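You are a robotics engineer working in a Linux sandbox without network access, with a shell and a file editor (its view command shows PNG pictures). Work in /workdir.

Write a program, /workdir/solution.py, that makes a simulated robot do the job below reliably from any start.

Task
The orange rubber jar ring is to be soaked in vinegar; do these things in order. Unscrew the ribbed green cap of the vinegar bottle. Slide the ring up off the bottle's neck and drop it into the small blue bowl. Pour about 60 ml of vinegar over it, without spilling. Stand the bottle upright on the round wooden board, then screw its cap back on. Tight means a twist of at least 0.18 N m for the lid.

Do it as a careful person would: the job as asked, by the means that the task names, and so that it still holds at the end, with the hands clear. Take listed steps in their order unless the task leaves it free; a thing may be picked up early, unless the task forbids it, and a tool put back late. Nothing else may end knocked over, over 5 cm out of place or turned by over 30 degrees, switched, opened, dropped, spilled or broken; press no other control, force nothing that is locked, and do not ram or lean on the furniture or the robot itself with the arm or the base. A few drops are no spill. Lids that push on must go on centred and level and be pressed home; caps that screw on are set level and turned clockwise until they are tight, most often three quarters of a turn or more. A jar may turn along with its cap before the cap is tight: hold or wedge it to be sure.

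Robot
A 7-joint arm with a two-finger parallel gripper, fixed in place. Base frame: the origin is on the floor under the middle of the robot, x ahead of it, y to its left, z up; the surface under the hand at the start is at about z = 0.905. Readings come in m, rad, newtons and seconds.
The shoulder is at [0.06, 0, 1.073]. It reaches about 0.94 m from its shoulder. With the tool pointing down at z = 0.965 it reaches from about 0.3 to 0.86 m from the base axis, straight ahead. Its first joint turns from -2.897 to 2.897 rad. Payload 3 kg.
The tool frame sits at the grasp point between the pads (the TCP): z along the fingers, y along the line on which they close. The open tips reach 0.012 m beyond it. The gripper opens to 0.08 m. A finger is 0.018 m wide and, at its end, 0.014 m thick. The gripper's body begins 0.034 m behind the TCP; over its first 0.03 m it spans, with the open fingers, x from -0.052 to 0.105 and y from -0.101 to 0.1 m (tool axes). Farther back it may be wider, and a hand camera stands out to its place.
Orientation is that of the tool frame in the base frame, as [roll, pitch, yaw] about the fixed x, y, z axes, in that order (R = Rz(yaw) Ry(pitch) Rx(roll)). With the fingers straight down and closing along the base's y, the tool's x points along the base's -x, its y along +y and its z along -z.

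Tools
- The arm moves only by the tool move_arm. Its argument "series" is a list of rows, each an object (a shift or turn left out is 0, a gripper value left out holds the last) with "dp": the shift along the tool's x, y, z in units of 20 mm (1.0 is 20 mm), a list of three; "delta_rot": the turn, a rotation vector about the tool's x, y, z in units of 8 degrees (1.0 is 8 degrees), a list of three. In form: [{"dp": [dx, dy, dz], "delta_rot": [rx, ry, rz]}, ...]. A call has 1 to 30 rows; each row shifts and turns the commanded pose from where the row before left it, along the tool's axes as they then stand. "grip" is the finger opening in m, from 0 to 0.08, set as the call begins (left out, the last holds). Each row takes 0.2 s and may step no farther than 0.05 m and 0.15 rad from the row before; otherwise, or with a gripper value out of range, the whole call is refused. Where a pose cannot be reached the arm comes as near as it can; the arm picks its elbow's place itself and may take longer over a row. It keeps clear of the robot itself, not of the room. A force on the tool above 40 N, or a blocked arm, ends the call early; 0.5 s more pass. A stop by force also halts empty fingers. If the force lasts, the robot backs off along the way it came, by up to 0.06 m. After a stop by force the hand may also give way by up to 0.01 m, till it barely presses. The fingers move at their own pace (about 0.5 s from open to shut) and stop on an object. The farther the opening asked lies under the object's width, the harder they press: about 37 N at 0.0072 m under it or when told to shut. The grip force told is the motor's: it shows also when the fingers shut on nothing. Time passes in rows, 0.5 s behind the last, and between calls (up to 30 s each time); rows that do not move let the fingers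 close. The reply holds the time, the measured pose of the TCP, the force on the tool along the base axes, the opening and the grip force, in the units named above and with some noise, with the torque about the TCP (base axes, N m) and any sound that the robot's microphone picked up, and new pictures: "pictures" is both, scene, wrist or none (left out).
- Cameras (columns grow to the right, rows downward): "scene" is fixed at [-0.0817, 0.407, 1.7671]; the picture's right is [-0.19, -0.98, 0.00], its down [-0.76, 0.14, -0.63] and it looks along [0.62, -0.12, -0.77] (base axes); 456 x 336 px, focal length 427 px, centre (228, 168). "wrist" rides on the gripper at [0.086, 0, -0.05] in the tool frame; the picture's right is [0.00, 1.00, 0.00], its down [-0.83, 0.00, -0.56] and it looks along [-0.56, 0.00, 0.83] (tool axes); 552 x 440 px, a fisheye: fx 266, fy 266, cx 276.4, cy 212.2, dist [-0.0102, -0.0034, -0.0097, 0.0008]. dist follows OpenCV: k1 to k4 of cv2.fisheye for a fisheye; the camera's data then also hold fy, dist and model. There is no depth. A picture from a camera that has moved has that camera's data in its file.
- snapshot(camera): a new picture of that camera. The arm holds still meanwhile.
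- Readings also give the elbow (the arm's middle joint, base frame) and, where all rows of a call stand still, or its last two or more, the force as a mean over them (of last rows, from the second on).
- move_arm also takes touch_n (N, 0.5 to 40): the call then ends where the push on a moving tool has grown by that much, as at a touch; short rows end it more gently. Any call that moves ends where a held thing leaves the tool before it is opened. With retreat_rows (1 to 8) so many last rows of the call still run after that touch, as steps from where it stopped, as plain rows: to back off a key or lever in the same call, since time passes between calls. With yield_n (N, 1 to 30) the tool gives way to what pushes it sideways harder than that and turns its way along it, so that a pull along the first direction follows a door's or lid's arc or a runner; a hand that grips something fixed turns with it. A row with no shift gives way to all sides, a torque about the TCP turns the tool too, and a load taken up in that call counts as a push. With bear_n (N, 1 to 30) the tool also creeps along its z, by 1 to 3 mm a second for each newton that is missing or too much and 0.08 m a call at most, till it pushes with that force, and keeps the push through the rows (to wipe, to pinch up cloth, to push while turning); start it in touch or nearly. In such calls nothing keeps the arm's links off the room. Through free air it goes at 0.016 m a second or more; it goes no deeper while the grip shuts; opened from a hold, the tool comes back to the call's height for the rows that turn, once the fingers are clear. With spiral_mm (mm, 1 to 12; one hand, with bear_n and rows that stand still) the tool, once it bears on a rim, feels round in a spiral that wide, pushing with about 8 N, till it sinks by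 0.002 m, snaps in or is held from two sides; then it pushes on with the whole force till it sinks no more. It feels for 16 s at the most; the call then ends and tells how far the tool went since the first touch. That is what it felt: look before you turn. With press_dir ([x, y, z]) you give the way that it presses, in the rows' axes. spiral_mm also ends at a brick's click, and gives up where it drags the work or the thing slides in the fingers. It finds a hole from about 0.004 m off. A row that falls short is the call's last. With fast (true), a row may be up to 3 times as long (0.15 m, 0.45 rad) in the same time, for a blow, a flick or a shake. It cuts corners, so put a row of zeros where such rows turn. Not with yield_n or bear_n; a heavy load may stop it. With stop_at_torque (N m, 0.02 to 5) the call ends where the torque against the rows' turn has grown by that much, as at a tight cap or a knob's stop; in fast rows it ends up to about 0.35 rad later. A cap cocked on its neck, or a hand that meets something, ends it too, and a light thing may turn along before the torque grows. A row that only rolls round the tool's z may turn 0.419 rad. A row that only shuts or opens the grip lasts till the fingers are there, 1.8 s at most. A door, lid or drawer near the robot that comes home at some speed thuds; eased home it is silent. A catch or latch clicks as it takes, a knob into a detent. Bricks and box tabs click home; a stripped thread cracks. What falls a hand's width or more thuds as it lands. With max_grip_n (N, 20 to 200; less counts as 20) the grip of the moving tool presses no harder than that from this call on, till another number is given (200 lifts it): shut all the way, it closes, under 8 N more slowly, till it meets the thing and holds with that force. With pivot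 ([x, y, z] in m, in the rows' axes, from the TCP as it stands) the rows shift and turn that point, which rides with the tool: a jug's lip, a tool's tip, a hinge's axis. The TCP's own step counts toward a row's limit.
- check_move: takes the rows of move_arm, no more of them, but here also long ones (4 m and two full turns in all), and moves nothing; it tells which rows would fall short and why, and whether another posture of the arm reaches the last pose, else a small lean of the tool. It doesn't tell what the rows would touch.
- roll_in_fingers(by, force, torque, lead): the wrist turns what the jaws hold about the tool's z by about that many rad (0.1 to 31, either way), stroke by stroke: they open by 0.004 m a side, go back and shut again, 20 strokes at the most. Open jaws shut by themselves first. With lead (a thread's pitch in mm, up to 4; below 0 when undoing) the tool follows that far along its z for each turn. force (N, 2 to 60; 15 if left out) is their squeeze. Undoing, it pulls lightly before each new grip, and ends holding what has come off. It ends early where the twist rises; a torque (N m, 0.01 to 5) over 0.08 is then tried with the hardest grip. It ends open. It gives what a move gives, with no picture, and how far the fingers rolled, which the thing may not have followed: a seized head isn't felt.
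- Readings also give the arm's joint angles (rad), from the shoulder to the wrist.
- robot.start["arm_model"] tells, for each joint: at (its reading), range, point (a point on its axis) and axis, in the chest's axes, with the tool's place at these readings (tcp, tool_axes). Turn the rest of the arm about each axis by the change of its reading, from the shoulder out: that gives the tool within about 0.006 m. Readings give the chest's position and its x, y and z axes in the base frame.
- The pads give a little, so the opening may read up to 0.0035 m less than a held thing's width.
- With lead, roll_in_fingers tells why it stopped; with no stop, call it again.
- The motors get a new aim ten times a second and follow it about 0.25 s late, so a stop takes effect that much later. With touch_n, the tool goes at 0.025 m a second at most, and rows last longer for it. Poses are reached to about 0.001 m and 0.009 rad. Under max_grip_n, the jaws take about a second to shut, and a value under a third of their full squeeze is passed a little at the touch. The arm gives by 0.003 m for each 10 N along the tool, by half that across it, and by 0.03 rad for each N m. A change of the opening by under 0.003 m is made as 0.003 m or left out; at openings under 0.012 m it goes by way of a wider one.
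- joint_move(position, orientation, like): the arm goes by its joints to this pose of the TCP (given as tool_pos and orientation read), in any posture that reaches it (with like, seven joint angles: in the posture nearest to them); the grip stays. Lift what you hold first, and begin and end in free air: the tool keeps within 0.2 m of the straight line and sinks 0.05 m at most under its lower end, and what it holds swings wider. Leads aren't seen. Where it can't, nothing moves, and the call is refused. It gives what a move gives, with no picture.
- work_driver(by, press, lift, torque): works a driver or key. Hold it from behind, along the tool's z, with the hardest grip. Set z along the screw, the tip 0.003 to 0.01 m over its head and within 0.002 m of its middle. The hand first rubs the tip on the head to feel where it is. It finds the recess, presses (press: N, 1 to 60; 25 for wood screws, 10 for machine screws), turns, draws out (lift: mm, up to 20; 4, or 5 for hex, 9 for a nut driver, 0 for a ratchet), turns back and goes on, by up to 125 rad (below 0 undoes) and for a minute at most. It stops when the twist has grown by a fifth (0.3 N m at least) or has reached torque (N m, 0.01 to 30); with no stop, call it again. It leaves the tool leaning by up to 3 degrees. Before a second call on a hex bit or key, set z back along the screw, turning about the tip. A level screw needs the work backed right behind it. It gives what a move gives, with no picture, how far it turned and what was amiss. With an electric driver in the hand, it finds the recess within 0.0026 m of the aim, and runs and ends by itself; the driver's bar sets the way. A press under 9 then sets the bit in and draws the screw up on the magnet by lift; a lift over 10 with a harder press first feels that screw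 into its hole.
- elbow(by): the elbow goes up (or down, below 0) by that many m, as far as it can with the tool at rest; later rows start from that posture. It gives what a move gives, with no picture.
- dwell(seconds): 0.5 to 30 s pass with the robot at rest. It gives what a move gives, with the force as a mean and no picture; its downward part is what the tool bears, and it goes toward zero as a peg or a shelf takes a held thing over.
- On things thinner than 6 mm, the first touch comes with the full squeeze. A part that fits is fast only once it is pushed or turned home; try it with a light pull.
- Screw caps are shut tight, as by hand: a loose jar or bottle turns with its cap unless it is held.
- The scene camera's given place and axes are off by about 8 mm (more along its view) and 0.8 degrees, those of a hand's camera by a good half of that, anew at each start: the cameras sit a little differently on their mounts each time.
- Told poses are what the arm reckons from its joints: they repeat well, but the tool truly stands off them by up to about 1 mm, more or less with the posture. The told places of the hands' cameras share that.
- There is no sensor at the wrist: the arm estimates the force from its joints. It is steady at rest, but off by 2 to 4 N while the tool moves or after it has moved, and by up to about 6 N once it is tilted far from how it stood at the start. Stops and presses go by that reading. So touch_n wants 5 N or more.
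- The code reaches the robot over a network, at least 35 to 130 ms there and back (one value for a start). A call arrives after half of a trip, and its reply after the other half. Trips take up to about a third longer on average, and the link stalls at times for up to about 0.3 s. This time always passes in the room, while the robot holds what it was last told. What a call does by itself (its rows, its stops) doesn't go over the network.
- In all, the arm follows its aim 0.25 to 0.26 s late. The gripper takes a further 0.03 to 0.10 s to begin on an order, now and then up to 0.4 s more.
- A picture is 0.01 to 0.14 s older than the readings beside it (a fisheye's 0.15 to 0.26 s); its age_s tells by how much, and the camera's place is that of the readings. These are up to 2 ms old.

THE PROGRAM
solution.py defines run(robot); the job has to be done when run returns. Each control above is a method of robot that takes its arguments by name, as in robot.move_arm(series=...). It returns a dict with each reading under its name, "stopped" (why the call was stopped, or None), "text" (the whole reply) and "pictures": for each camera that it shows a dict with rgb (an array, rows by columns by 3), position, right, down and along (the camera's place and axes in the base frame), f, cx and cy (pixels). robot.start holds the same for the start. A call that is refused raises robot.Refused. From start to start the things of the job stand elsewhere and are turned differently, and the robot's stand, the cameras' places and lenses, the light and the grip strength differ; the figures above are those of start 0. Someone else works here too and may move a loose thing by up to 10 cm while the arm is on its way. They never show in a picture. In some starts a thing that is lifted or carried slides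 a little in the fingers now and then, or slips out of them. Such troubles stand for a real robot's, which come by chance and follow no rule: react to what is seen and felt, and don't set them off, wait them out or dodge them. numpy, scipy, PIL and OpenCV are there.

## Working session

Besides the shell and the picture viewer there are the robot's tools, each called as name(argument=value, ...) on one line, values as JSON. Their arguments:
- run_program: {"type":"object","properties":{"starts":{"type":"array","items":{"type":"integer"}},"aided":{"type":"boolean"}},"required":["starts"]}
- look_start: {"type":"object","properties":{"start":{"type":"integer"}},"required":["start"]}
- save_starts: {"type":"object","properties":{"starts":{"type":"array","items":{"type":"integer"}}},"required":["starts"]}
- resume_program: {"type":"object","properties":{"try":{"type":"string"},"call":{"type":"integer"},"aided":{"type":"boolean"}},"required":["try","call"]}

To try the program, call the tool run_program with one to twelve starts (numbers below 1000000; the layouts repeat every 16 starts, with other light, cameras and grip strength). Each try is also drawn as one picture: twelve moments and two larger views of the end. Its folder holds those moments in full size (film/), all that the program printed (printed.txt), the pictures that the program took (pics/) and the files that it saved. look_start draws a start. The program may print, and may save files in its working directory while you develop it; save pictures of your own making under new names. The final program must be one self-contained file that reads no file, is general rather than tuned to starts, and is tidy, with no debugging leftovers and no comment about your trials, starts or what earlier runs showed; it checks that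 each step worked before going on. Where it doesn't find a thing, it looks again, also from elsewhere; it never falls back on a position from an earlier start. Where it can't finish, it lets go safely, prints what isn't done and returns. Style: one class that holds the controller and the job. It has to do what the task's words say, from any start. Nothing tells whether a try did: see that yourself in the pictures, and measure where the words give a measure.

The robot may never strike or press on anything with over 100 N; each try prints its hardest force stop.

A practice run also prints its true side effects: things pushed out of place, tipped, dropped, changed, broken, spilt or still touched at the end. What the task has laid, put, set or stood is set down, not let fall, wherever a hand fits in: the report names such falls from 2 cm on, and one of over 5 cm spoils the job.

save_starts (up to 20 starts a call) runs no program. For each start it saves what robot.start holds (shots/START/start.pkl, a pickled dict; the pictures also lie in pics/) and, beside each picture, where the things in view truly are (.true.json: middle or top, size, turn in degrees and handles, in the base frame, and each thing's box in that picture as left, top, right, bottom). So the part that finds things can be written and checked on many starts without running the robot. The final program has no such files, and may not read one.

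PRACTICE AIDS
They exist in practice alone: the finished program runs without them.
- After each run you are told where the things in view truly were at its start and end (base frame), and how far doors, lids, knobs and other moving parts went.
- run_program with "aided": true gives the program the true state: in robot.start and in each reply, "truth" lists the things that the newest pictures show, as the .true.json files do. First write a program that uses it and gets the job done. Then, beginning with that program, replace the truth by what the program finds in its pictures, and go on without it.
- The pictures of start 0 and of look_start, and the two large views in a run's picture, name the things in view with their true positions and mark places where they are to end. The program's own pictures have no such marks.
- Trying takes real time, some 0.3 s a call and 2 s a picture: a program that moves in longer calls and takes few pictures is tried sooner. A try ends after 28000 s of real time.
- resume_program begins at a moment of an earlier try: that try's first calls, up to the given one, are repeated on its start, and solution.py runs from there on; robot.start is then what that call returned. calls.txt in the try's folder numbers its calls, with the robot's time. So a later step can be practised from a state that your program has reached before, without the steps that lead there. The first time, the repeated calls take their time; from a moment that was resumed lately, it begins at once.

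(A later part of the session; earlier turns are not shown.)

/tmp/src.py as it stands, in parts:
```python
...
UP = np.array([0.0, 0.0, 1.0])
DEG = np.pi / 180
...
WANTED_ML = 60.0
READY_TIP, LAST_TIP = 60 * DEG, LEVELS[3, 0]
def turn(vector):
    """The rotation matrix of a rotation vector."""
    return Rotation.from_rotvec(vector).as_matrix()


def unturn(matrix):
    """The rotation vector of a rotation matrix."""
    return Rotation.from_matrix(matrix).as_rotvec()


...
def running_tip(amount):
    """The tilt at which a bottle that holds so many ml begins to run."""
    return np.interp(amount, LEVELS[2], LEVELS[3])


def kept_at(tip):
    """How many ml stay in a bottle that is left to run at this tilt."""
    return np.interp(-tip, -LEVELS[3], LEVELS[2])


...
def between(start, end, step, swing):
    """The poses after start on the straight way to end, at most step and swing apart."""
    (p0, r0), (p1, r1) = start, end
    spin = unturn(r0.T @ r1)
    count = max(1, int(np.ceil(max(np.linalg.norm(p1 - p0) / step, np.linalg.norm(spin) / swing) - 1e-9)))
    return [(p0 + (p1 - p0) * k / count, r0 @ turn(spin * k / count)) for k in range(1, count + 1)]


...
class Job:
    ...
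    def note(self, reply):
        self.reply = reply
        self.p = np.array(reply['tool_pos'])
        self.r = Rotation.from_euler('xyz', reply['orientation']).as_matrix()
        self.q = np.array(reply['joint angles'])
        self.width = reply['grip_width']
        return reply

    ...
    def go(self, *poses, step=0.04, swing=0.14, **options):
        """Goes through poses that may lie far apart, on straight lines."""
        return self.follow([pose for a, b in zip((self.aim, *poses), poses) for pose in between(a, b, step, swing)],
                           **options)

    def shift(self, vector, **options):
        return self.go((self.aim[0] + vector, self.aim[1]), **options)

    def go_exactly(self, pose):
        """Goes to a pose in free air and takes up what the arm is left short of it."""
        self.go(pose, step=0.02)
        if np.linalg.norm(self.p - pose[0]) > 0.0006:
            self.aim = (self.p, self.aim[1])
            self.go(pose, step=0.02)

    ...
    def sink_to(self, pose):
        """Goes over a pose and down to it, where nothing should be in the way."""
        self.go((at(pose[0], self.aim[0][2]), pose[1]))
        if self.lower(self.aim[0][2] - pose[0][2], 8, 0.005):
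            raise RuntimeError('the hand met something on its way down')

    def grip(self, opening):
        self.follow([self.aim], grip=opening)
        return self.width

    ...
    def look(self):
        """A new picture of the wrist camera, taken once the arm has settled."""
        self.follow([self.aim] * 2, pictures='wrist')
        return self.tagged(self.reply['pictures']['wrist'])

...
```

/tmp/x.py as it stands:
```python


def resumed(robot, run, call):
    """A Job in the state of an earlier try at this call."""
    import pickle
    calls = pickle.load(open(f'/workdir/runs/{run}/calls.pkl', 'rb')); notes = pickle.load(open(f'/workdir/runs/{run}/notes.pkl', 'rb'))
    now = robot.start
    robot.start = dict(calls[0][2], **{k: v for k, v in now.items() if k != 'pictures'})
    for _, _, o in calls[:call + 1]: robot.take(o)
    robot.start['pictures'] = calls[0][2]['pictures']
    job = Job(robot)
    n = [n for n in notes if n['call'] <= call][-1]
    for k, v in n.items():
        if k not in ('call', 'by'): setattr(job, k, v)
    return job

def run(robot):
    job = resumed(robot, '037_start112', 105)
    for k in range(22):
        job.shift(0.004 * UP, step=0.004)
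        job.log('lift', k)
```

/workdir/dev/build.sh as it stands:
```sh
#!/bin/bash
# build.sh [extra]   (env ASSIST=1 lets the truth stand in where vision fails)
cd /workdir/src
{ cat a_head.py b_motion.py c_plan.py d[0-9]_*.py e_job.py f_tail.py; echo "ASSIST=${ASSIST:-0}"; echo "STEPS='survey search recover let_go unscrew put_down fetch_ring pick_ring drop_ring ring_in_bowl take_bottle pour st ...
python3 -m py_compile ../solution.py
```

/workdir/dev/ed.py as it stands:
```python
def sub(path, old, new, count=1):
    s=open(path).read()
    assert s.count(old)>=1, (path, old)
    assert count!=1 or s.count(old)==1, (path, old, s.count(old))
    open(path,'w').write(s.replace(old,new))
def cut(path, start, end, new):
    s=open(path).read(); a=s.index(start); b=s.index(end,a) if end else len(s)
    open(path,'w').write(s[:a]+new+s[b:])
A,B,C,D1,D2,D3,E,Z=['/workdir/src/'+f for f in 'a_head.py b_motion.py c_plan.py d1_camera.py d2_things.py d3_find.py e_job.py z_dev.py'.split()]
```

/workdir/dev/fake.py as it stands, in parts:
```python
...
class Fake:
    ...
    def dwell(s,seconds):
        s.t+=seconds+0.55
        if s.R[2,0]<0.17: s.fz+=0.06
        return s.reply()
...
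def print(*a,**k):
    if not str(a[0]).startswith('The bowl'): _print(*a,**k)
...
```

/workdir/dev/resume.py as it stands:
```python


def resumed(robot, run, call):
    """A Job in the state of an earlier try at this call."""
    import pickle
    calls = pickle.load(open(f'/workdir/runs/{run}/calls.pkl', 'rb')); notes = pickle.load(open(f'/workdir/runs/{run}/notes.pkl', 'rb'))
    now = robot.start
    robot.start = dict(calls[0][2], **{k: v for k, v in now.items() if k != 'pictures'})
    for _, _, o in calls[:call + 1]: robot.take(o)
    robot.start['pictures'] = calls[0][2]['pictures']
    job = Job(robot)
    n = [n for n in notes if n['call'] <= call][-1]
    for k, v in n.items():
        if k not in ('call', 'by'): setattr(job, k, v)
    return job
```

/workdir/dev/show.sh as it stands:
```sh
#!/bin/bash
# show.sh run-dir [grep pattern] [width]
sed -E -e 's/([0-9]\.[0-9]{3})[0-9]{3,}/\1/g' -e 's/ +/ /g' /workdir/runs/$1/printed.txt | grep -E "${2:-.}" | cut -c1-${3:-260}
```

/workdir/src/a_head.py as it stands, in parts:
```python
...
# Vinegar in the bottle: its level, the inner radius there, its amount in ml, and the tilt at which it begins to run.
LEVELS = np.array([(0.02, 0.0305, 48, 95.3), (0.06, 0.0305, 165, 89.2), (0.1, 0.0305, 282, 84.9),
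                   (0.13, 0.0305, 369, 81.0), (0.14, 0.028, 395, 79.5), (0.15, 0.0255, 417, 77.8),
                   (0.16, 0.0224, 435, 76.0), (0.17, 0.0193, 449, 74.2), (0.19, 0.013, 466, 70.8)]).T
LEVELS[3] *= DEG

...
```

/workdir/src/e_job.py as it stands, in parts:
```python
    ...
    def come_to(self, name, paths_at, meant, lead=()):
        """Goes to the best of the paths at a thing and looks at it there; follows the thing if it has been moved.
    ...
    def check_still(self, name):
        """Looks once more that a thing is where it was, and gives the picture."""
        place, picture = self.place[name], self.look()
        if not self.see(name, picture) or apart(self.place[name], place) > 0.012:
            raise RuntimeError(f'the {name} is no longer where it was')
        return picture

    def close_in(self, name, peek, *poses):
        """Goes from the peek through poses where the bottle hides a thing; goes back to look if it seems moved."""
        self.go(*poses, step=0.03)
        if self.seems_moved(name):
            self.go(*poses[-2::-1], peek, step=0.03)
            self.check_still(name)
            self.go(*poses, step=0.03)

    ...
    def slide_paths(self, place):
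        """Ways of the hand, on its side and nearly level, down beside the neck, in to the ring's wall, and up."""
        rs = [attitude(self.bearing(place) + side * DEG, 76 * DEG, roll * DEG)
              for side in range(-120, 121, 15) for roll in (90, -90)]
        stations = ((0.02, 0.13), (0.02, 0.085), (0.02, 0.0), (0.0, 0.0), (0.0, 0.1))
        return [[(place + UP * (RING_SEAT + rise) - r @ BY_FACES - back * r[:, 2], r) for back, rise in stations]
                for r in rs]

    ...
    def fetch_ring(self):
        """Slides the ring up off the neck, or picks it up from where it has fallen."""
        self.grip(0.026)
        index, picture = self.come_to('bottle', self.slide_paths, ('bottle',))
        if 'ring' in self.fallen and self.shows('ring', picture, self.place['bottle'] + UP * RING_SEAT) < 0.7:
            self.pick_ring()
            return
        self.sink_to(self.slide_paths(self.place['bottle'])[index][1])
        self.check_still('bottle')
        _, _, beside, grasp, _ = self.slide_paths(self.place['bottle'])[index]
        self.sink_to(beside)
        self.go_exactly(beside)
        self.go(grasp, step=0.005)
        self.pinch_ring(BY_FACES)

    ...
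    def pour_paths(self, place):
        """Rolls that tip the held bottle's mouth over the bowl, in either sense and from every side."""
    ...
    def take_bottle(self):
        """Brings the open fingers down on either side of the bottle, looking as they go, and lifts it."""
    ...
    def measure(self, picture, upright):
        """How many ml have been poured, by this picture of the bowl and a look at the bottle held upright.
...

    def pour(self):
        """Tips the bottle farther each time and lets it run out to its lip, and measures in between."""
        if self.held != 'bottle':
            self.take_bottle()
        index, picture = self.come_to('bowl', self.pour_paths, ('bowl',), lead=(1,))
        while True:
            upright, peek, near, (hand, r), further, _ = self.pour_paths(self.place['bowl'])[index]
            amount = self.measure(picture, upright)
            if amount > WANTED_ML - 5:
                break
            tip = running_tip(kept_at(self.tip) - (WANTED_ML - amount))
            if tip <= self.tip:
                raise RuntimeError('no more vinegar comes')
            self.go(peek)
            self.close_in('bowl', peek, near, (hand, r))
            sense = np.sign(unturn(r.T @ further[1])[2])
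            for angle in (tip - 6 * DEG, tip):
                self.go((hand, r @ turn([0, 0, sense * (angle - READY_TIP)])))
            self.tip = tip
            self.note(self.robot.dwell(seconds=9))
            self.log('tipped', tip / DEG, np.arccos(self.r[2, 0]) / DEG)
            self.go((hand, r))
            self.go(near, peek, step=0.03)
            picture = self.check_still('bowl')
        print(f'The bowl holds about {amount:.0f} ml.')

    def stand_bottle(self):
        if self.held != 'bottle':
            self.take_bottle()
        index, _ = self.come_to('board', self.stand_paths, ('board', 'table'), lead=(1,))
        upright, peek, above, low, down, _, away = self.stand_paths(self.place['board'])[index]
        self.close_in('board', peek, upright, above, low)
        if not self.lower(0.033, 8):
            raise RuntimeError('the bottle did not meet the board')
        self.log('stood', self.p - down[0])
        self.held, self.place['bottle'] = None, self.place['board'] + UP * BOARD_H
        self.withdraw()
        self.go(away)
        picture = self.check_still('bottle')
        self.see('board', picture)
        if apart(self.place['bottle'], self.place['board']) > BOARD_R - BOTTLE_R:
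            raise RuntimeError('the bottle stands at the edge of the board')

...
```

```bash
cd /workdir; dev/show.sh 040_start112 lift 200 | sed -E 's/lid\[[^]]*\] y-?[0-9]+ t[0-9]+//'
```

```text
[1] 150.9s lift 0 | p [0.4945 0.549 1.0874] F [-0.3, -1.5, -5.5] w 0.0024 35.7 con[0.483, 0.576, 1.022] y-94 t2  rub[0.481, 0.579, 1.079] y-96 t13
[2] 151.7s lift 1 | p [0.4948 0.5488 1.0944] F [-0.4, -2.0, 0.9] w 0.0024 36.1 con[0.484, 0.575, 1.022] y-94 t1  rub[0.481, 0.579, 1.086] y-96 t13
[3] 152.4s lift 2 | p [0.4948 0.5487 1.0976] F [-1.3, -2.2, 0.0] w 0.0024 35.7 con[0.484, 0.574, 1.022] y-94 t1  rub[0.481, 0.579, 1.089] y-96 t13
[4] 153.2s lift 3 | p [0.495 0.5485 1.1019] F [-0.7, -2.2, -0.3] w 0.0024 35.9 con[0.484, 0.574, 1.022] y-94 t0  rub[0.482, 0.579, 1.093] y-96 t13
[5] 154.1s lift 4 | p [0.4947 0.5486 1.1062] F [-0.3, -2.5, 0.5] w 0.0024 36.2 con[0.484, 0.574, 1.022] y-94 t0  rub[0.481, 0.579, 1.098] y-96 t13
[6] 154.9s lift 5 | p [0.4948 0.5484 1.1097] F [-0.3, -2.4, 0.6] w 0.0024 36.3 con[0.484, 0.574, 1.022] y-94 t0  rub[0.481, 0.579, 1.101] y-96 t13
[7] 155.7s lift 6 | p [0.4942 0.549 1.114 ] F [0.3, -3.1, 1.2] w 0.0024 36.2 con[0.484, 0.574, 1.022] y-94 t1  rub[0.481, 0.579, 1.106] y-96 t13
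[8] 156.4s lift 7 | p [0.4942 0.5484 1.1173] F [0.6, -3.2, 0.7] w 0.0024 35.7 con[0.484, 0.574, 1.022] y-94 t0  rub[0.481, 0.579, 1.109] y-96 t14
[9] 157.2s lift 8 | p [0.4947 0.5481 1.1219] F [0.4, -2.6, 0.6] w 0.0024 36.0 con[0.484, 0.574, 1.022] y-94 t0  rub[0.481, 0.578, 1.114] y-96 t14
[10] 157.9s lift 9 | p [0.4948 0.5478 1.1259] F [0.3, -2.5, -0.2] w 0.0024 35.7 con[0.484, 0.574, 1.022] y-94 t0  rub[0.481, 0.578, 1.117] y-96 t14
[11] 158.7s lift 10 | p [0.494 0.549 1.1303] F [0.0, -3.1, -0.5] w 0.0024 36.2 con[0.484, 0.574, 1.022] y-94 t0  rub[0.481, 0.579, 1.122] y-96 t14
[12] 159.5s lift 11 | p [0.4943 0.5485 1.1339] F [-0.6, -2.6, -0.7] w 0.0024 36.5 con[0.484, 0.573, 1.021] y-94 t0  rub[0.481, 0.579, 1.125] y-96 t14
[13] 160.2s lift 12 | p [0.4942 0.5488 1.1384] F [-0.9, -2.0, 0.0] w 0.0024 36.1 con[0.484, 0.573, 1.021] y-94 t0  rub[0.481, 0.579, 1.13] y-96 t14
[14] 161.0s lift 13 | p [0.4941 0.5486 1.1425] F [-1.0, -2.2, 0.1] w 0.0024 35.7 con[0.484, 0.573, 1.021] y-94 t0  rub[0.481, 0.579, 1.134] y-96 t14
[15] 161.8s lift 14 | p [0.4941 0.5489 1.1456] F [-0.7, -2.7, 0.6] w 0.0024 35.9 con[0.484, 0.573, 1.021] y-94 t0  rub[0.481, 0.579, 1.137] y-96 t14
[16] 162.5s lift 15 | p [0.494 0.5488 1.1508] F [-0.6, -3.2, 0.5] w 0.0024 35.7 con[0.484, 0.573, 1.021] y-94 t0  rub[0.481, 0.579, 1.142] y-96 t14
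[17] 163.3s lift 16 | p [0.4944 0.5485 1.1544] F [-1.3, -4.0, 1.2] w 0.0024 36.4 con[0.484, 0.573, 1.021] y-94 t0  rub[0.481, 0.579, 1.146] y-96 t14
[18] 164.1s lift 17 | p [0.4943 0.5488 1.1577] F [-1.2, -3.9, 1.3] w 0.0024 35.9 con[0.484, 0.573, 1.021] y-94 t0  rub[0.481, 0.579, 1.149] y-96 t14
[19] 164.8s lift 18 | p [0.4943 0.5487 1.162 ] F [-1.5, -4.0, 0.7] w 0.0024 35.8 con[0.484, 0.573, 1.021] y-94 t0  rub[0.481, 0.579, 1.153] y-96 t14
[20] 165.6s lift 19 | p [0.4941 0.5488 1.166 ] F [-1.3, -4.0, 0.9] w 0.0024 35.8 con[0.484, 0.573, 1.021] y-94 t0  rub[0.481, 0.579, 1.157] y-96 t14
[21] 166.3s lift 20 | p [0.494 0.5487 1.1705] F [-1.1, -4.5, 0.4] w 0.0024 36.0 con[0.484, 0.573, 1.021] y-94 t0  rub[0.481, 0.579, 1.162] y-96 t14
[22] 167.1s lift 21 | p [0.4946 0.5483 1.1748] F [-1.5, -4.2, 1.1] w 0.0024 36.1 con[0.484, 0.573, 1.021] y-94 t0  rub[0.481, 0.579, 1.166] y-96 t14
```

```bash
cd /workdir/dev; cat > /tmp/e.py <<'E'
from ed import *
sub(E, '''        """Ways of the hand, on its side and nearly level, down beside the neck, in to the ring's wall, and up."""
''', '''        """Ways of the hand, on its side and nearly level, down beside the neck, in to the ring's wall, and up.

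        The last bit in goes upward: pinched at its own height, the tilted ring would wedge on the bottle's shoulder.
        """
''')
sub(E, "stations = ((0.02, 0.13), (0.02, 0.085), (0.02, 0.0), (0.0, 0.0), (0.0, 0.1))",
       "stations = ((0.02, 0.13), (0.02, 0.085), (0.02, 0.0), (0.004, 0.0), (0.0, 0.008), (0.0, 0.1))")
sub(E, """        _, _, beside, grasp, _ = self.slide_paths(self.place['bottle'])[index]
        self.sink_to(beside)
        self.go_exactly(beside)
        self.go(grasp, step=0.005)
""", """        beside, under, grasp = self.slide_paths(self.place['bottle'])[index][2:5]
        self.sink_to(beside)
        self.go_exactly(beside)
        self.go(under, grasp, step=0.004)
""")
E
PYTHONPATH=. python3 /tmp/e.py; cd ..
cat > /tmp/ringtest.py <<'E'

def ringtest(robot, run, call):
    job = resumed(robot, run, call)
    paths = job.slide_paths(job.place['bottle'])
    index = int(np.argmax([np.trace(p[0][1].T @ job.r) for p in paths]))
    beside, under, grasp = paths[index][2:5]
    job.aim = (job.p, job.r)
    job.go_exactly(beside); job.log('beside')
    job.go(under, step=0.004); job.log('under')
    job.go(grasp, step=0.004); job.log('grasp')
    job.grip(0.0); job.log('shut')
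    job.look()
    for k in range(3):
        job.shift(0.004 * UP, step=0.004)
        job.log('lift', k)
    job.shift(0.08 * UP, step=0.012); job.log('up')
    job.look()
E
cat dev/resume.py /tmp/ringtest.py > /tmp/x.py; echo "
def run(robot): ringtest(robot, '037_start112', 103)" >> /tmp/x.py; dev/build.sh /tmp/x.py
```

```text
(no output)
```

resume_program(try="037_start112", call=103, aided=true)

```text
start 112: the program ran to its end; ended at 159 s after 11 calls; force stops 0; side effects: jar seal is still touched; picture: runs/041_start112/film.png
truly, at the start (base frame, m): condiment bottle middle [0.482, 0.576, 1.021], turned -107.0 degrees; rubber jar seal middle [0.482, 0.576, 1.077], turned -107.0 degrees; small bowl middle [0.363, 0.515, 0.938], turned -133.0 degrees; round cheese board middle [0.537, 0.178, 0.912], turned 72.0 degrees
truly, at the end (base frame, m): condiment bottle middle [0.482, 0.578, 1.021], turned -94.0 degrees; rubber jar seal middle [0.479, 0.581, 1.178], turned -97.0 degrees; small bowl middle [0.363, 0.515, 0.938], turned -133.0 degrees; round cheese board middle [0.537, 0.178, 0.912], turned 72.0 degrees; lid middle [0.551, 0.404, 0.914], turned -67.0 degrees
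0.551, 0.404, 0.914] y-67 t0 rub[0.48, 0.581, 1.089] y-96 t12
[8] 155.3s lift 1 | p [0.4941 0.5486 1.1023] F [-1.2, -1.2, 2.5] w 0.0021 35.5 con[0.482, 0.578, 1.021] y-94 t0 lid[0.551, 0.404, 0.914] y-67 t0 rub[0.48, 0.581, 1.094] y-97 t12
[9] 156.1s lift 2 | p [0.4941 0.5488 1.1063] F [-1.0, -1.7, 2.7] w 0.0021 35.6 con[0.482, 0.578, 1.021] y-94 t0 lid[0.551, 0.404, 0.914] y-67 t0 rub[0.48, 0.581, 1.098] y-97 t12
[10] 158.1s up | p [0.4938 0.5479 1.1864] F [-1.2, -2.7, 0.8] w 0.0021 35.6 con[0.482, 0.578, 1.021] y-94 t0 lid[0.551, 0.404, 0.914] y-67 t0 rub[0.479, 0.581, 1.178] y-97 t12
cpu 0
```

```bash
cd /workdir; dev/show.sh 041_start112 . 200 | sed -E 's/lid\[[^]]*\] y-?[0-9]+ t[0-9]+//' | head -12; ls runs/041_start112/pics
```

```text
[2] 149.3s beside | p [0.5019 0.5311 1.091 ] F [0.4, -2.8, 1.8] w 0.0258 0.2 con[0.482, 0.578, 1.021] y-94 t0  rub[0.482, 0.578, 1.078] y-94 t0
[3] 150.7s under | p [0.4957 0.5447 1.0868] F [-0.7, -2.3, 2.6] w 0.0258 0.0 con[0.482, 0.578, 1.021] y-94 t0  rub[0.482, 0.578, 1.078] y-94 t0
[4] 151.9s grasp | p [0.4942 0.5486 1.0947] F [-1.5, -1.6, 2.4] w 0.0258 0.1 con[0.482, 0.578, 1.021] y-94 t0  rub[0.481, 0.579, 1.078] y-94 t7
[5] 152.8s shut | p [0.4943 0.5485 1.0938] F [-1.9, -2.0, 2.3] w 0.0021 35.7 con[0.482, 0.578, 1.021] y-94 t0  rub[0.48, 0.581, 1.086] y-96 t11
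[7] 154.6s lift 0 | p [0.4942 0.5486 1.098 ] F [-1.5, -1.2, 2.2] w 0.0021 35.8 con[0.482, 0.578, 1.021] y-94 t0  rub[0.48, 0.581, 1.089] y-96 t12
[8] 155.3s lift 1 | p [0.4941 0.5486 1.1023] F [-1.2, -1.2, 2.5] w 0.0021 35.5 con[0.482, 0.578, 1.021] y-94 t0  rub[0.48, 0.581, 1.094] y-97 t12
[9] 156.1s lift 2 | p [0.4941 0.5488 1.1063] F [-1.0, -1.7, 2.7] w 0.0021 35.6 con[0.482, 0.578, 1.021] y-94 t0  rub[0.48, 0.581, 1.098] y-97 t12
[10] 158.1s up | p [0.4938 0.5479 1.1864] F [-1.2, -2.7, 0.8] w 0.0021 35.6 con[0.482, 0.578, 1.021] y-94 t0  rub[0.479, 0.581, 1.178] y-97 t12
cpu 0
134_wrist.json
134_wrist.png
140_wrist.json
140_wrist.png
```

```bash
cd /workdir; sed -i 's/(0.004, 0.0), (0.0, 0.008), (0.0, 0.1))/(0.0015, 0.0005), (0.0, 0.007), (0.0, 0.1))/' src/e_job.py; cat dev/resume.py /tmp/ringtest.py > /tmp/x.py; echo "
def run(robot): ringtest(robot, *[('037_start112', 103), ('033_start104', 91)][robot.start['tool_pos'][0] > 0.55])" >> /tmp/x.py; dev/build.sh /tmp/x.py; ls runs/033_start104
```

```text
calls.pkl
calls.txt
film
film.png
notes.pkl
pics
printed.txt
solution.py
```

resume_program(try="037_start112", call=103, aided=true)

```text
start 112: the program ran to its end; ended at 159 s after 11 calls; force stops 0; side effects: jar seal is still touched; picture: runs/042_start112/film.png
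truly, at the start (base frame, m): condiment bottle middle [0.482, 0.576, 1.021], turned -107.0 degrees; rubber jar seal middle [0.482, 0.576, 1.077], turned -107.0 degrees; small bowl middle [0.363, 0.515, 0.938], turned -133.0 degrees; round cheese board middle [0.537, 0.178, 0.912], turned 72.0 degrees
truly, at the end (base frame, m): condiment bottle middle [0.482, 0.578, 1.021], turned -94.0 degrees; rubber jar seal middle [0.48, 0.58, 1.175], turned -95.0 degrees; small bowl middle [0.363, 0.515, 0.938], turned -133.0 degrees; round cheese board middle [0.537, 0.178, 0.912], turned 72.0 degrees; lid middle [0.551, 0.404, 0.914], turned -67.0 degrees
d[0.551, 0.404, 0.914] y-67 t0 rub[0.48, 0.581, 1.088] y-96 t15
[8] 155.4s lift 1 | p [0.4937 0.5486 1.1014] F [-0.9, -1.1, 2.8] w 0.0019 36.4 con[0.482, 0.578, 1.021] y-94 t0 lid[0.551, 0.404, 0.914] y-67 t0 rub[0.48, 0.581, 1.092] y-96 t15
[9] 156.1s lift 2 | p [0.4934 0.5487 1.1049] F [-0.9, -1.5, 2.9] w 0.0019 36.0 con[0.482, 0.578, 1.021] y-94 t0 lid[0.551, 0.404, 0.914] y-67 t0 rub[0.48, 0.581, 1.095] y-96 t15
[10] 158.1s up | p [0.4941 0.5478 1.1852] F [-1.2, -2.6, 0.7] w 0.0019 35.9 con[0.482, 0.578, 1.021] y-94 t0 lid[0.551, 0.404, 0.914] y-67 t0 rub[0.48, 0.58, 1.176] y-96 t14
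cpu 0
```

resume_program(try="033_start104", call=91, aided=true)

```text
start 104: the program ran to its end; ended at 148 s after 11 calls; force stops 0; side effects: jar seal is still touched; picture: runs/043_start104/film.png
truly, at the start (base frame, m): condiment bottle middle [0.576, 0.382, 1.021], turned 23.0 degrees; rubber jar seal middle [0.576, 0.382, 1.077], turned 23.0 degrees; small bowl middle [0.439, 0.424, 0.938], turned 131.0 degrees; round cheese board middle [0.576, 0.154, 0.912], turned 131.0 degrees; lid middle [0.576, 0.382, 1.132], turned 23.0 degrees
truly, at the end (base frame, m): condiment bottle middle [0.577, 0.382, 1.021], turned 32.0 degrees; rubber jar seal middle [0.576, 0.386, 1.175], turned 32.0 degrees; small bowl middle [0.439, 0.424, 0.938], turned 131.0 degrees; round cheese board middle [0.576, 0.154, 0.912], turned 131.0 degrees
 con[0.577, 0.382, 1.021] y32 t0 lid[0.252, 0.526, 0.914] y75 t0 rub[0.576, 0.386, 1.087] y32 t15
[8] 144.3s lift 1 | p [0.5829 0.3518 1.1004] F [-1.3, -3.0, -4.2] w 0.0018 29.3 con[0.577, 0.382, 1.021] y32 t0 lid[0.252, 0.526, 0.914] y75 t0 rub[0.576, 0.386, 1.091] y32 t15
[9] 145.1s lift 2 | p [0.583  0.3518 1.1048] F [-0.1, -2.6, -4.9] w 0.0018 28.9 con[0.577, 0.382, 1.021] y32 t0 lid[0.252, 0.526, 0.914] y75 t0 rub[0.576, 0.386, 1.095] y32 t15
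[10] 147.1s up | p [0.5828 0.3516 1.1844] F [-2.4, -1.8, -4.1] w 0.0018 29.2 con[0.577, 0.382, 1.021] y32 t0 rub[0.576, 0.386, 1.175] y32 t15
cpu 1
```

```bash
cd /workdir; for r in 042_start112 043_start104; do dev/show.sh $r . 200 | sed -E 's/lid\[[^]]*\] y-?[0-9]+ t[0-9]+//' | head -9; done; dev/show.sh 033_start104 'spot bottle' | head -20 | tail -6
```

```text
[2] 149.3s beside | p [0.5019 0.5311 1.091 ] F [0.4, -2.8, 1.8] w 0.0258 0.2 con[0.482, 0.578, 1.021] y-94 t0  rub[0.482, 0.578, 1.078] y-94 t0
[3] 150.9s under | p [0.4946 0.5476 1.0873] F [-0.6, -2.3, 2.4] w 0.0258 0.0 con[0.482, 0.578, 1.021] y-94 t0  rub[0.482, 0.578, 1.078] y-94 t0
[4] 151.9s grasp | p [0.4937 0.5487 1.0934] F [-0.7, -1.0, 2.6] w 0.0258 0.1 con[0.482, 0.578, 1.021] y-94 t0  rub[0.481, 0.578, 1.078] y-94 t5
[5] 152.8s shut | p [0.4937 0.5487 1.0932] F [-1.2, -1.2, 2.4] w 0.0021 36.1 con[0.482, 0.578, 1.021] y-94 t0  rub[0.48, 0.581, 1.083] y-96 t15
[7] 154.6s lift 0 | p [0.4937 0.5487 1.0972] F [-1.2, -0.5, 2.5] w 0.0019 36.1 con[0.482, 0.578, 1.021] y-94 t0  rub[0.48, 0.581, 1.088] y-96 t15
[8] 155.4s lift 1 | p [0.4937 0.5486 1.1014] F [-0.9, -1.1, 2.8] w 0.0019 36.4 con[0.482, 0.578, 1.021] y-94 t0  rub[0.48, 0.581, 1.092] y-96 t15
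[9] 156.1s lift 2 | p [0.4934 0.5487 1.1049] F [-0.9, -1.5, 2.9] w 0.0019 36.0 con[0.482, 0.578, 1.021] y-94 t0  rub[0.48, 0.581, 1.095] y-96 t15
[10] 158.1s up | p [0.4941 0.5478 1.1852] F [-1.2, -2.6, 0.7] w 0.0019 35.9 con[0.482, 0.578, 1.021] y-94 t0  rub[0.48, 0.58, 1.176] y-96 t14
cpu 0
[2] 138.2s beside | p [0.5858 0.3324 1.0894] F [-2.2, -0.5, -1.8] w 0.0259 0.0 con[0.577, 0.382, 1.021] y32 t0  rub[0.577, 0.382, 1.078] y32 t0
[3] 139.8s under | p [0.5835 0.3498 1.0858] F [0.0, -3.2, -3.0] w 0.0259 0.1 con[0.577, 0.382, 1.022] y32 t0  rub[0.577, 0.382, 1.078] y32 t0
[4] 140.8s grasp | p [0.5832 0.3515 1.0923] F [-1.0, -4.0, -5.6] w 0.0255 0.0 con[0.577, 0.383, 1.022] y32 t0  rub[0.577, 0.383, 1.078] y32 t2
[5] 141.8s shut | p [0.5833 0.3511 1.0925] F [-1.2, -4.0, -5.0] w 0.0018 28.9 con[0.577, 0.382, 1.021] y32 t0  rub[0.577, 0.385, 1.083] y32 t16
[7] 143.6s lift 0 | p [0.5828 0.3522 1.0966] F [-1.1, -2.7, -4.9] w 0.0018 29.3 con[0.577, 0.382, 1.021] y32 t0  rub[0.576, 0.386, 1.087] y32 t15
[8] 144.3s lift 1 | p [0.5829 0.3518 1.1004] F [-1.3, -3.0, -4.2] w 0.0018 29.3 con[0.577, 0.382, 1.021] y32 t0  rub[0.576, 0.386, 1.091] y32 t15
[9] 145.1s lift 2 | p [0.583 0.3518 1.1048] F [-0.1, -2.6, -4.9] w 0.0018 28.9 con[0.577, 0.382, 1.021] y32 t0  rub[0.576, 0.386, 1.095] y32 t15
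[10] 147.1s up | p [0.5828 0.3516 1.1844] F [-2.4, -1.8, -4.1] w 0.0018 29.2 con[0.577, 0.382, 1.021] y32 t0 rub[0.576, 0.386, 1.175] y32 t15
cpu 1
 [114] spot bottle w n1 reach 0.015 score 1.69 err [1.5 1. ] [0.5785 0.383 0.9051]
 [170] spot bottle w n1 reach 0.015 score 1.69 err [1.4 0.5] [0.5784 0.1505 0.9191]
 [186] spot bottle w n1 reach 0.015 score 1.69 err [ 2.1 -0.6] [0.5791 0.1494 0.9191]
 [188] spot bottle w n1 reach 0.015 score 1.69 err [1. 0.8] [0.578 0.1508 0.9191]
 [190] spot bottle w n1 reach 0.015 score 1.69 err [ 0.4 -1. ] [0.5774 0.149 0.9191]
 [250] spot bottle w n1 reach 0.015 score 1.53 err [ 1.4 -0.1] [0.5774 0.1499 0.9191]
```

```bash
cd /workdir; for r in runs/033* runs/037* runs/038*; do echo "== $(basename $r)"; dev/show.sh $(basename $r) ' (tipped|measured|level) |holds about' 150 | sed -E 's/\| p.*//' | sed -E 's/^\[[0-9]+\] [0-9.]+s //' | tr '\n' ';' ; echo; done | cut -c1-700
```

```text
== 033_start100
level 145.957 0.974 ;tipped 81.008 80.718 ;level 129.946 0.977 ;measured 81.008 table 80.707 level 39.262 tint 31.401 edge None ;tipped 81.938 81.921 ;level 122.874 0.94 ;measured 81.938 table 81.626 level 59.771 tint 60.38 edge 43.432 ;The bowl holds about 60 ml.;
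== 033_start101
level 150.499 0.859 ;tipped 80.648 80.603 ;level 129.843 0.908 ;measured 80.648 table 80.72 level 49.352 tint 37.71 edge None ;tipped 81.137 80.89 ;level 127.391 0.944 ;measured 81.137 table 81.039 level 56.464 tint 57.381 edge 50.574 ;The bowl holds about 56 ml.;
== 033_start102

== 033_start104
level 123.779 0.995 ;tipped 83.086 82.781 ;level 111.497 0.975 ;measured 83.086 table 83.105 level 35.619 tint 19.28 edge None ;tipped 84.239 84.099 ;level 102.658 0.985 ;measured 84.239 table 84.254 level 61.251 tint 41.302 edge 44.601 ;tipped 84.87 84.786 ;level 95.666 0.921 ;measured 84.87 table 85.066 level 81.637 tint 62.034 edge 65.296 ;The bowl holds about 65 ml.;
== 033_start105

== 033_start106
level 153.455 0.691 ;tipped 80.344 80.088 ;level 129.156 0.845 ;measured 80.344 table 80.81 level 56.667 tint 43.827 edge None ;The bowl holds about 57 ml.;
== 033_start107

== 033_start108

== 037_start102
level 125.325 0.941 ;tipped 83.152 83.125 ;level 115.155 0.681 ;measured 83.152 tint edge level tilt 20.476 None 29.493 34.443 ;tipped 84.519 84.328 ;level 104.125 0.87 ;measured 84.519 tint edge level tilt 55.103 59.591 61.48 64.951 ;The bowl holds about 61 ml.;
== 037_start105
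level 117.68 0.972 ;tipped 83.991 83.984 ;level 102.967 0.626 ;measured 83.991 tint edge level tilt 49.324 None 42.669 31.0 ;tipped 84.768 84.385 ;level 95.288 0.582 ;measured 84.768 tint edge level tilt 60.307 58.414 65.056 48.331 ;The bowl holds about 59 ml.;
== 037_start107
level 107.924 0.949 ;tipped 85.195 84.786 ;level 103.22 0.889 ;measured 85.195 tint edge level tilt 9.638 None 13.641 31.0 ;tipped 86.899 86.562 ;level 89.491 0.915 ;measured 86.899 tint edge level tilt 52.565 52.157 53.719 77.359 ;tipped 87.151 87.193 ;level 83.225 0.828 ;measured 87.151 tint edge level tilt 73.271 74.046 72.046 84.217 ;The bowl holds about 74 ml.;
== 037_start108
level 125.881 0.984 ;tipped 83.096 83.01 ;level 116.423 0.678 ;measured 83.096 tint edge level tilt 22.293 None 27.427 34.803 ;tipped 84.556 84.5 ;level 105.837 0.881 ;measured 84.556 tint edge level tilt 64.224 63.245 58.127 67.376 ;The bowl holds about 64 ml.;
== 037_start109
level 110.558 0.941 ;tipped 84.914 84.786 ;level 99.674 0.888 ;measured 84.914 tint edge level tilt 27.14 None 31.572 31.0 ;tipped 85.98 85.875 ;level 89.18 0.879 ;measured 85.98 tint edge level tilt 58.995 60.321 62.265 60.0 ;The bowl holds about 60 ml.;
== 037_start110
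level 120.23 0.79 ;tipped 83.666 83.526 ;level 113.975 0.66 ;measured 83.666 tint edge level tilt 14.601 None 18.141 31.149 ;tipped 85.427 85.416 ;level 100.344 0.853 ;measured 85.427 tint edge level tilt 53.927 54.793 57.669 73.008 ;The bowl holds about 56 ml.;
== 037_start111
 [150] move_arm stopped in row 4: the held thing left the tool; the commanded pose is now the measured one;level 139.486 0.857 ;tipped 81.815 81.463 ;level 127.18 0.926 ;measured 81.815 tint edge level tilt 28.108 None 32.843 42.838 ;tipped 83.032 82.781 ;level 120.891 0.901 ;measured 83.032 tint edge level tilt 58.175 56.994 51.079 69.996 ;The bowl holds about 58 ml.;
== 037_start112
level 158.678 0.973 ;tipped 80.177 80.088 ;level 136.772 0.946 ;measured 80.177 tint edge level tilt 44.095 None 46.015 49.36 ;tipped 80.984 80.718 ;level 130.383 0.978 ;measured 80.984 tint edge level tilt 59.981 34.463 62.624 63.345 ;The bowl holds about 61 ml.;
== 038_start107
```

```bash
cd /workdir/dev; cat > /tmp/e.py <<'E'
from ed import *
cut(A, "LEVELS = np.array([", "LEVELS[3] *= DEG", '''LEVELS = np.array([(0.025, 0.0305, 63, 95.0), (0.06, 0.0305, 165, 90.3), (0.1, 0.0305, 282, 85.1),
                   (0.13, 0.0305, 369, 80.8), (0.14, 0.028, 395, 79.4), (0.15, 0.0255, 417, 77.7),
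                   (0.16, 0.0224, 435, 75.9), (0.17, 0.0193, 449, 74.1), (0.19, 0.013, 466, 70.7)]).T
''')
cut(E, "    def pour(self):", "    def stand_bottle(self):", '''    def run_out(self, tip, ready, further):
        """Tips the bottle till the wrist, which sticks a little, reads this tilt; lets it run out and tips it back."""
        hand, r = ready
        sense = np.sign(unturn(r.T @ further[1])[2])
        for extra in np.radians([-6, 0.1, 0.25, 0.4, 0.55]):
            self.go((hand, r @ turn([0, 0, sense * (tip + extra - READY_TIP)])))
            self.log('nudged', tip / DEG, extra / DEG, np.arccos(self.r[2, 0]) / DEG)
            if np.arccos(self.r[2, 0]) > tip - 0.15 * DEG:
                break
        self.note(self.robot.dwell(seconds=9))
        self.tip = np.arccos(self.r[2, 0])
        self.log('tipped', tip / DEG, self.tip / DEG)
        self.go(ready)

    def pour(self):
        """Tips the bottle farther each time and lets it run out to its lip, and measures in between."""
        if self.held != 'bottle':
            self.take_bottle()
        index, picture = self.come_to('bowl', self.pour_paths, ('bowl',), lead=(1,))
        for _ in range(8):
            upright, peek, near, ready, further, _ = self.pour_paths(self.place['bowl'])[index]
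            amount = self.measure(picture, upright)
            if amount > WANTED_ML - 6:
                print(f'The bowl holds about {amount:.0f} ml.')
                return
            self.go(peek)
            self.close_in('bowl', peek, near, ready)
            self.run_out(running_tip(kept_at(self.tip) - (WANTED_ML - amount)), ready, further)
            self.go(near, peek, step=0.03)
            picture = self.check_still('bowl')
        raise RuntimeError('too little vinegar comes')

''')
E
PYTHONPATH=. python3 /tmp/e.py; cd ..; dev/build.sh
```

```text
(no output)
```

run_program(starts=[115,116,119,122,123,124,125,126], aided=true)

```text
start 115: the program ran to its end; ended at 546 s after 406 calls; force stops 0; side effects: none; picture: runs/044_start115/film.png
truly, at the start (base frame, m): condiment bottle middle [0.547, 0.622, 1.021], turned 172.0 degrees; rubber jar seal middle [0.547, 0.622, 1.077], turned 172.0 degrees; small bowl middle [0.397, 0.52, 0.938], turned -109.0 degrees; round cheese board middle [0.751, 0.422, 0.912], turned 7.0 degrees
truly, at the end (base frame, m): condiment bottle middle [0.756, 0.419, 1.035], turned 8.0 degrees; small bowl middle [0.397, 0.52, 0.938], turned -109.0 degrees; round cheese board middle [0.75, 0.422, 0.912], turned 6.0 degrees; lid middle [0.756, 0.419, 1.146], turned 100.0 degrees; lilac bunch middle [1.047, 0.194, 1.231], turned -135.0 degrees; tall vase middle [1.068, 0.205, 1.055], turned -135.0 degrees
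35 t0 lid[0.756, 0.418, 1.146] y127 t0
   sight bottle [-1.   0.1]
   sight bottle [-0.4 -0.3]
   sight bottle [ 0.2 -0.5]
   aimed bottle [0.  0.2]
[400] 539.4s twist 320.0 rise -2.9 -0.332 [-1.104   0.9803] | p [0.7549 0.4192 1.1545] F [0.5, 0.6, 29.6] w 0.0309 30.3 con[0.756, 0.419, 1.035] y9 t0 lid[0.755, 0.419, 1.146] y101 t0
[405] 544.4s tight True -1.2 -2.9 | p [0.7272 0.3996 1.2155] F [-1.1, 1.4, 0.8] w 0.08 0.0 con[0.756, 0.419, 1.035] y8 t0 lid[0.756, 0.419, 1.146] y100 t0
   [406] spot bottle w n1 reach 0.015 score 1.60 err [-0.4  0.5] [0.7556 0.4195 0.9183]
The job is done.
cpu 13

start 116: the program ran to its end; ended at 426 s after 285 calls; force stops 0; side effects: none; picture: runs/044_start116/film.png
truly, at the start (base frame, m): condiment bottle middle [0.537, 0.457, 1.021], turned 174.0 degrees; rubber jar seal middle [0.537, 0.457, 1.077], turned 174.0 degrees; small bowl middle [0.276, 0.497, 0.938], turned -102.0 degrees; round cheese board middle [0.672, 0.375, 0.912], turned 46.0 degrees; lid middle [0.537, 0.457, 1.132], turned 174.0 degrees
truly, at the end (base frame, m): condiment bottle middle [0.679, 0.369, 1.035], turned 30.0 degrees; small bowl middle [0.276, 0.497, 0.938], turned -102.0 degrees; round cheese board middle [0.673, 0.375, 0.912], turned 45.0 degrees; lid middle [0.679, 0.369, 1.146], turned -117.0 degrees; lilac bunch middle [1.047, 0.194, 1.231], turned -135.0 degrees
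0.4 [ 0.1227 -0.1603] | p [0.6772 0.3683 1.1519] F [0.6, 0.7, 29.4] w 0.031 31.6 con[0.678, 0.369, 1.035] y54 t0 lid[0.678, 0.369, 1.146] y-93 t0
[279] 419.1s twist 315.0 rise -8.3 0.285 [0.2227 0.2397] | p [0.6773 0.3687 1.1477] F [0.8, -0.7, 29.6] w 0.0307 31.9 con[0.679, 0.368, 1.035] y31 t0 lid[0.679, 0.368, 1.146] y-117 t0
[284] 424.9s tight True -1.2 -8.3 | p [0.6694 0.3751 1.2118] F [1.2, 0.0, 0.8] w 0.0795 0.1 con[0.679, 0.369, 1.035] y30 t0 lid[0.679, 0.369, 1.146] y-117 t0
   [285] spot bottle w n1 reach 0.015 score 1.59 err [ 1.1 -1.4] [0.6801 0.3676 0.9197]
The job is done.
cpu 12

start 119: the program ran to its end; ended at 467 s after 324 calls; force stops 0; side effects: none; picture: runs/044_start119/film.png
truly, at the start (base frame, m): condiment bottle middle [0.622, 0.069, 1.021], turned 131.0 degrees; rubber jar seal middle [0.622, 0.069, 1.077], turned 131.0 degrees; small bowl middle [0.699, 0.221, 0.938], turned 53.0 degrees; round cheese board middle [0.733, -0.294, 0.912], turned -7.0 degrees; lid middle [0.622, 0.069, 1.132], turned 131.0 degrees; lilac bunch middle [0.476, -0.552, 1.231], turned 135.0 degrees
truly, at the end (base frame, m): condiment bottle middle [0.732, -0.293, 1.035], turned -54.0 degrees; small bowl middle [0.699, 0.221, 0.938], turned 53.0 degrees; round cheese board middle [0.733, -0.294, 0.912], turned -8.0 degrees; lid middle [0.732, -0.293, 1.146], turned -46.0 degrees; lilac bunch middle [0.476, -0.552, 1.231], turned 135.0 degrees; tall vase middle [0.488, -0.573, 1.055], turned 135.0 degrees
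31, -0.292, 1.146] y-13 t0
   sight bottle [ 0.2 -1.4]
   sight bottle [0.5 0.7]
   sight bottle [-0.5  1.1]
   aimed bottle [-0.5  0.1]
[318] 459.5s twist 325.0 rise -3.4 0.592 [ 0.0109 -0.4137] | p [ 0.7315 -0.2923  1.1547] F [-0.2, 1.0, 33.6] w 0.0306 32.5 con[0.732, -0.293, 1.035] y-54 t0 lid[0.732, -0.293, 1.146] y-45 t0
[323] 465.4s tight True -1.0 -3.4 | p [ 0.7145 -0.294   1.2189] F [0.7, 0.9, -0.5] w 0.0798 0.1 con[0.732, -0.293, 1.035] y-54 t0 lid[0.732, -0.293, 1.146] y-46 t0
   [324] spot bottle w n1 reach 0.015 score 1.51 err [3. 2.] [ 0.735 -0.291  0.919]
The job is done.
cpu 12

start 122: the program ran to its end; ended at 511 s after 393 calls; force stops 0; side effects: none; picture: runs/044_start122/film.png
truly, at the start (base frame, m): condiment bottle middle [0.584, 0.641, 1.021], turned -169.0 degrees; rubber jar seal middle [0.584, 0.641, 1.077], turned -169.0 degrees; small bowl middle [0.303, 0.512, 0.938], turned -8.0 degrees; round cheese board middle [0.679, 0.341, 0.912], turned 56.0 degrees
truly, at the end (base frame, m): condiment bottle middle [0.683, 0.335, 1.035], turned 56.0 degrees; small bowl middle [0.303, 0.512, 0.938], turned -8.0 degrees; round cheese board middle [0.68, 0.341, 0.912], turned 55.0 degrees; lid middle [0.683, 0.335, 1.146], turned 140.0 degrees; lilac bunch middle [1.047, 0.194, 1.231], turned -135.0 degrees
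0.313 [0.5058 0.5897] | p [0.682  0.3373 1.151 ] F [0.6, 0.2, 30.0] w 0.0306 35.2 con[0.684, 0.338, 1.035] y91 t0 lid[0.684, 0.337, 1.146] y175 t0
[387] 503.0s twist 315.0 rise -8.4 0.24 [ 0.7058 -0.8103] | p [0.6822 0.3359 1.1506] F [-1.7, -1.5, 32.2] w 0.0306 34.3 con[0.683, 0.335, 1.035] y56 t0 lid[0.683, 0.335, 1.146] y140 t0
[392] 510.1s tight True -1.1 -8.4 | p [0.6749 0.3427 1.2155] F [0.1, -0.9, 0.1] w 0.08 0.1 con[0.683, 0.335, 1.035] y56 t0 lid[0.683, 0.335, 1.146] y140 t0
   [393] spot bottle w n1 reach 0.015 score 1.60 err [ 1.7 -0.2] [0.6847 0.3348 0.9198]
The job is done.
cpu 12

start 123: the program ran to its end; ended at 367 s after 248 calls; force stops 0; side effects: none; picture: runs/044_start123/film.png
truly, at the start (base frame, m): condiment bottle middle [0.459, 0.248, 1.021], turned 18.0 degrees; rubber jar seal middle [0.459, 0.248, 1.077], turned 18.0 degrees; small bowl middle [0.509, 0.42, 0.938], turned 82.0 degrees; round cheese board middle [0.671, 0.247, 0.912], turned 41.0 degrees; lid middle [0.459, 0.248, 1.132], turned 18.0 degrees
truly, at the end (base frame, m): condiment bottle middle [0.673, 0.242, 1.035], turned -151.0 degrees; rubber jar seal middle [0.5, 0.429, 0.921], turned 29.0 degrees; small bowl middle [0.509, 0.42, 0.938], turned 82.0 degrees; round cheese board middle [0.671, 0.247, 0.912], turned 40.0 degrees; lid middle [0.673, 0.242, 1.146], turned 147.0 degrees; lilac bunch middle [1.083, 0.158, 1.231], turned -135.0 degrees
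1.035] y-117 t0 lid[0.673, 0.243, 1.146] y180 t0 rub[0.5, 0.429, 0.921] y29 t15
[242] 361.0s twist 300.0 rise -2.6 0.385 [ 0.2489 -0.6216] | p [0.6717 0.2435 1.1507] F [0.4, -1.6, 33.4] w 0.0307 43.1 con[0.673, 0.242, 1.035] y-150 t0 lid[0.673, 0.242, 1.146] y147 t0 rub[0.5, 0.429, 0.921] y29 t15
[247] 366.2s tight True -1.2 -2.6 | p [0.6726 0.2433 1.2149] F [0.2, -1.0, -1.0] w 0.08 0.1 con[0.673, 0.242, 1.035] y-151 t0 lid[0.673, 0.242, 1.146] y147 t0 rub[0.5, 0.429, 0.921] y29 t15
   [248] spot bottle w n1 reach 0.015 score 1.60 err [ 1.7 -0.8] [0.6747 0.2412 0.9184]
The job is done.
cpu 12

start 124: the program ran to its end; ended at 313 s after 214 calls; force stops 0; side effects: none; picture: runs/044_start124/film.png
truly, at the start (base frame, m): condiment bottle middle [0.291, 0.408, 1.021], turned 116.0 degrees; rubber jar seal middle [0.291, 0.408, 1.077], turned 116.0 degrees; small bowl middle [0.426, 0.654, 0.938], turned 95.0 degrees; round cheese board middle [0.462, 0.309, 0.912], turned 168.0 degrees; lid middle [0.291, 0.408, 1.132], turned 116.0 degrees
truly, at the end (base frame, m): condiment bottle middle [0.462, 0.312, 1.035], turned 22.0 degrees; small bowl middle [0.426, 0.654, 0.938], turned 95.0 degrees; round cheese board middle [0.462, 0.31, 0.912], turned 167.0 degrees; lid middle [0.462, 0.312, 1.146], turned -146.0 degrees
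218 [ 0.5458 -0.7886] | p [0.4614 0.3107 1.1514] F [1.6, -1.1, 33.5] w 0.031 41.8 con[0.462, 0.311, 1.035] y56 t0 lid[0.462, 0.311, 1.146] y-111 t0
[208] 306.6s twist 300.0 rise -2.3 0.442 [0.6458 0.0114] | p [0.4615 0.3115 1.1515] F [1.2, -3.7, 33.5] w 0.031 42.2 con[0.462, 0.312, 1.035] y22 t0 lid[0.462, 0.312, 1.146] y-145 t0
[213] 311.6s tight True -1.4 -2.3 | p [0.4622 0.31   1.2163] F [1.5, 0.4, -0.1] w 0.0796 0.1 con[0.462, 0.312, 1.035] y22 t0 lid[0.462, 0.312, 1.146] y-146 t0
   [214] spot bottle w n1 reach 0.015 score 1.60 err [2.  0.1] [0.464  0.3121 0.9192]
The job is done.
cpu 11

start 125: the program ran to its end; ended at 351 s after 239 calls; force stops 0; side effects: none; picture: runs/044_start125/film.png
truly, at the start (base frame, m): condiment bottle middle [0.392, 0.301, 1.021], turned -114.0 degrees; rubber jar seal middle [0.392, 0.301, 1.077], turned -114.0 degrees; small bowl middle [0.487, 0.545, 0.938], turned -168.0 degrees; round cheese board middle [0.704, 0.268, 0.912], turned -116.0 degrees; lid middle [0.392, 0.301, 1.132], turned -114.0 degrees
truly, at the end (base frame, m): condiment bottle middle [0.703, 0.271, 1.035], turned 145.0 degrees; small bowl middle [0.487, 0.545, 0.938], turned -168.0 degrees; round cheese board middle [0.704, 0.268, 0.912], turned -117.0 degrees; lid middle [0.703, 0.271, 1.146], turned 43.0 degrees
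42 [ 0.6697 -0.2787] | p [0.7034 0.2708 1.1522] F [2.2, -1.2, 34.4] w 0.0308 42.2 con[0.704, 0.271, 1.035] y173 t0 lid[0.704, 0.271, 1.146] y71 t0
[233] 344.6s twist 300.0 rise -3.6 0.339 [ 0.4697 -0.0787] | p [0.7032 0.271  1.1506] F [1.6, -1.2, 30.8] w 0.0306 41.5 con[0.704, 0.271, 1.035] y146 t0 lid[0.704, 0.271, 1.146] y43 t0
[238] 349.8s tight True -1.2 -3.6 | p [0.7033 0.2708 1.214 ] F [1.3, 0.3, -0.2] w 0.08 0.1 con[0.703, 0.271, 1.035] y145 t0 lid[0.703, 0.271, 1.146] y43 t0
   [239] spot bottle w n1 reach 0.015 score 1.60 err [ 2.4 -1.5] [0.7054 0.2695 0.9205]
The job is done.
cpu 11

start 126: the program ran to its end; ended at 352 s after 231 calls; force stops 0; side effects: none; picture: runs/044_start126/film.png
truly, at the start (base frame, m): condiment bottle middle [0.514, 0.368, 1.021], turned 21.0 degrees; rubber jar seal middle [0.514, 0.368, 1.077], turned 21.0 degrees; small bowl middle [0.503, 0.643, 0.938], turned 53.0 degrees; round cheese board middle [0.679, 0.286, 0.912], turned 29.0 degrees; lid middle [0.514, 0.368, 1.132], turned 21.0 degrees
truly, at the end (base frame, m): condiment bottle middle [0.677, 0.288, 1.035], turned -89.0 degrees; small bowl middle [0.503, 0.643, 0.938], turned 53.0 degrees; round cheese board middle [0.679, 0.286, 0.912], turned 28.0 degrees; lid middle [0.677, 0.288, 1.146], turned 140.0 degrees
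0.4106 -0.9757] | p [0.677  0.2875 1.1535] F [-0.3, -0.7, 32.3] w 0.0303 33.2 con[0.678, 0.287, 1.035] y-56 t0 lid[0.678, 0.287, 1.146] y174 t0
[225] 345.9s twist 300.0 rise -2.1 0.352 [0.2106 0.1243] | p [0.6768 0.2886 1.153 ] F [-1.8, -0.7, 32.2] w 0.0303 33.0 con[0.677, 0.288, 1.035] y-89 t0 lid[0.677, 0.288, 1.146] y140 t0
[230] 350.8s tight True -0.9 -2.1 | p [0.6769 0.2879 1.2174] F [-0.1, -1.2, -0.4] w 0.0799 0.1 con[0.677, 0.288, 1.035] y-89 t0 lid[0.677, 0.288, 1.146] y140 t0
   [231] spot bottle w n1 reach 0.015 score 1.60 err [1.7 0.9] [0.6787 0.2889 0.9212]
The job is done.
cpu 11
```

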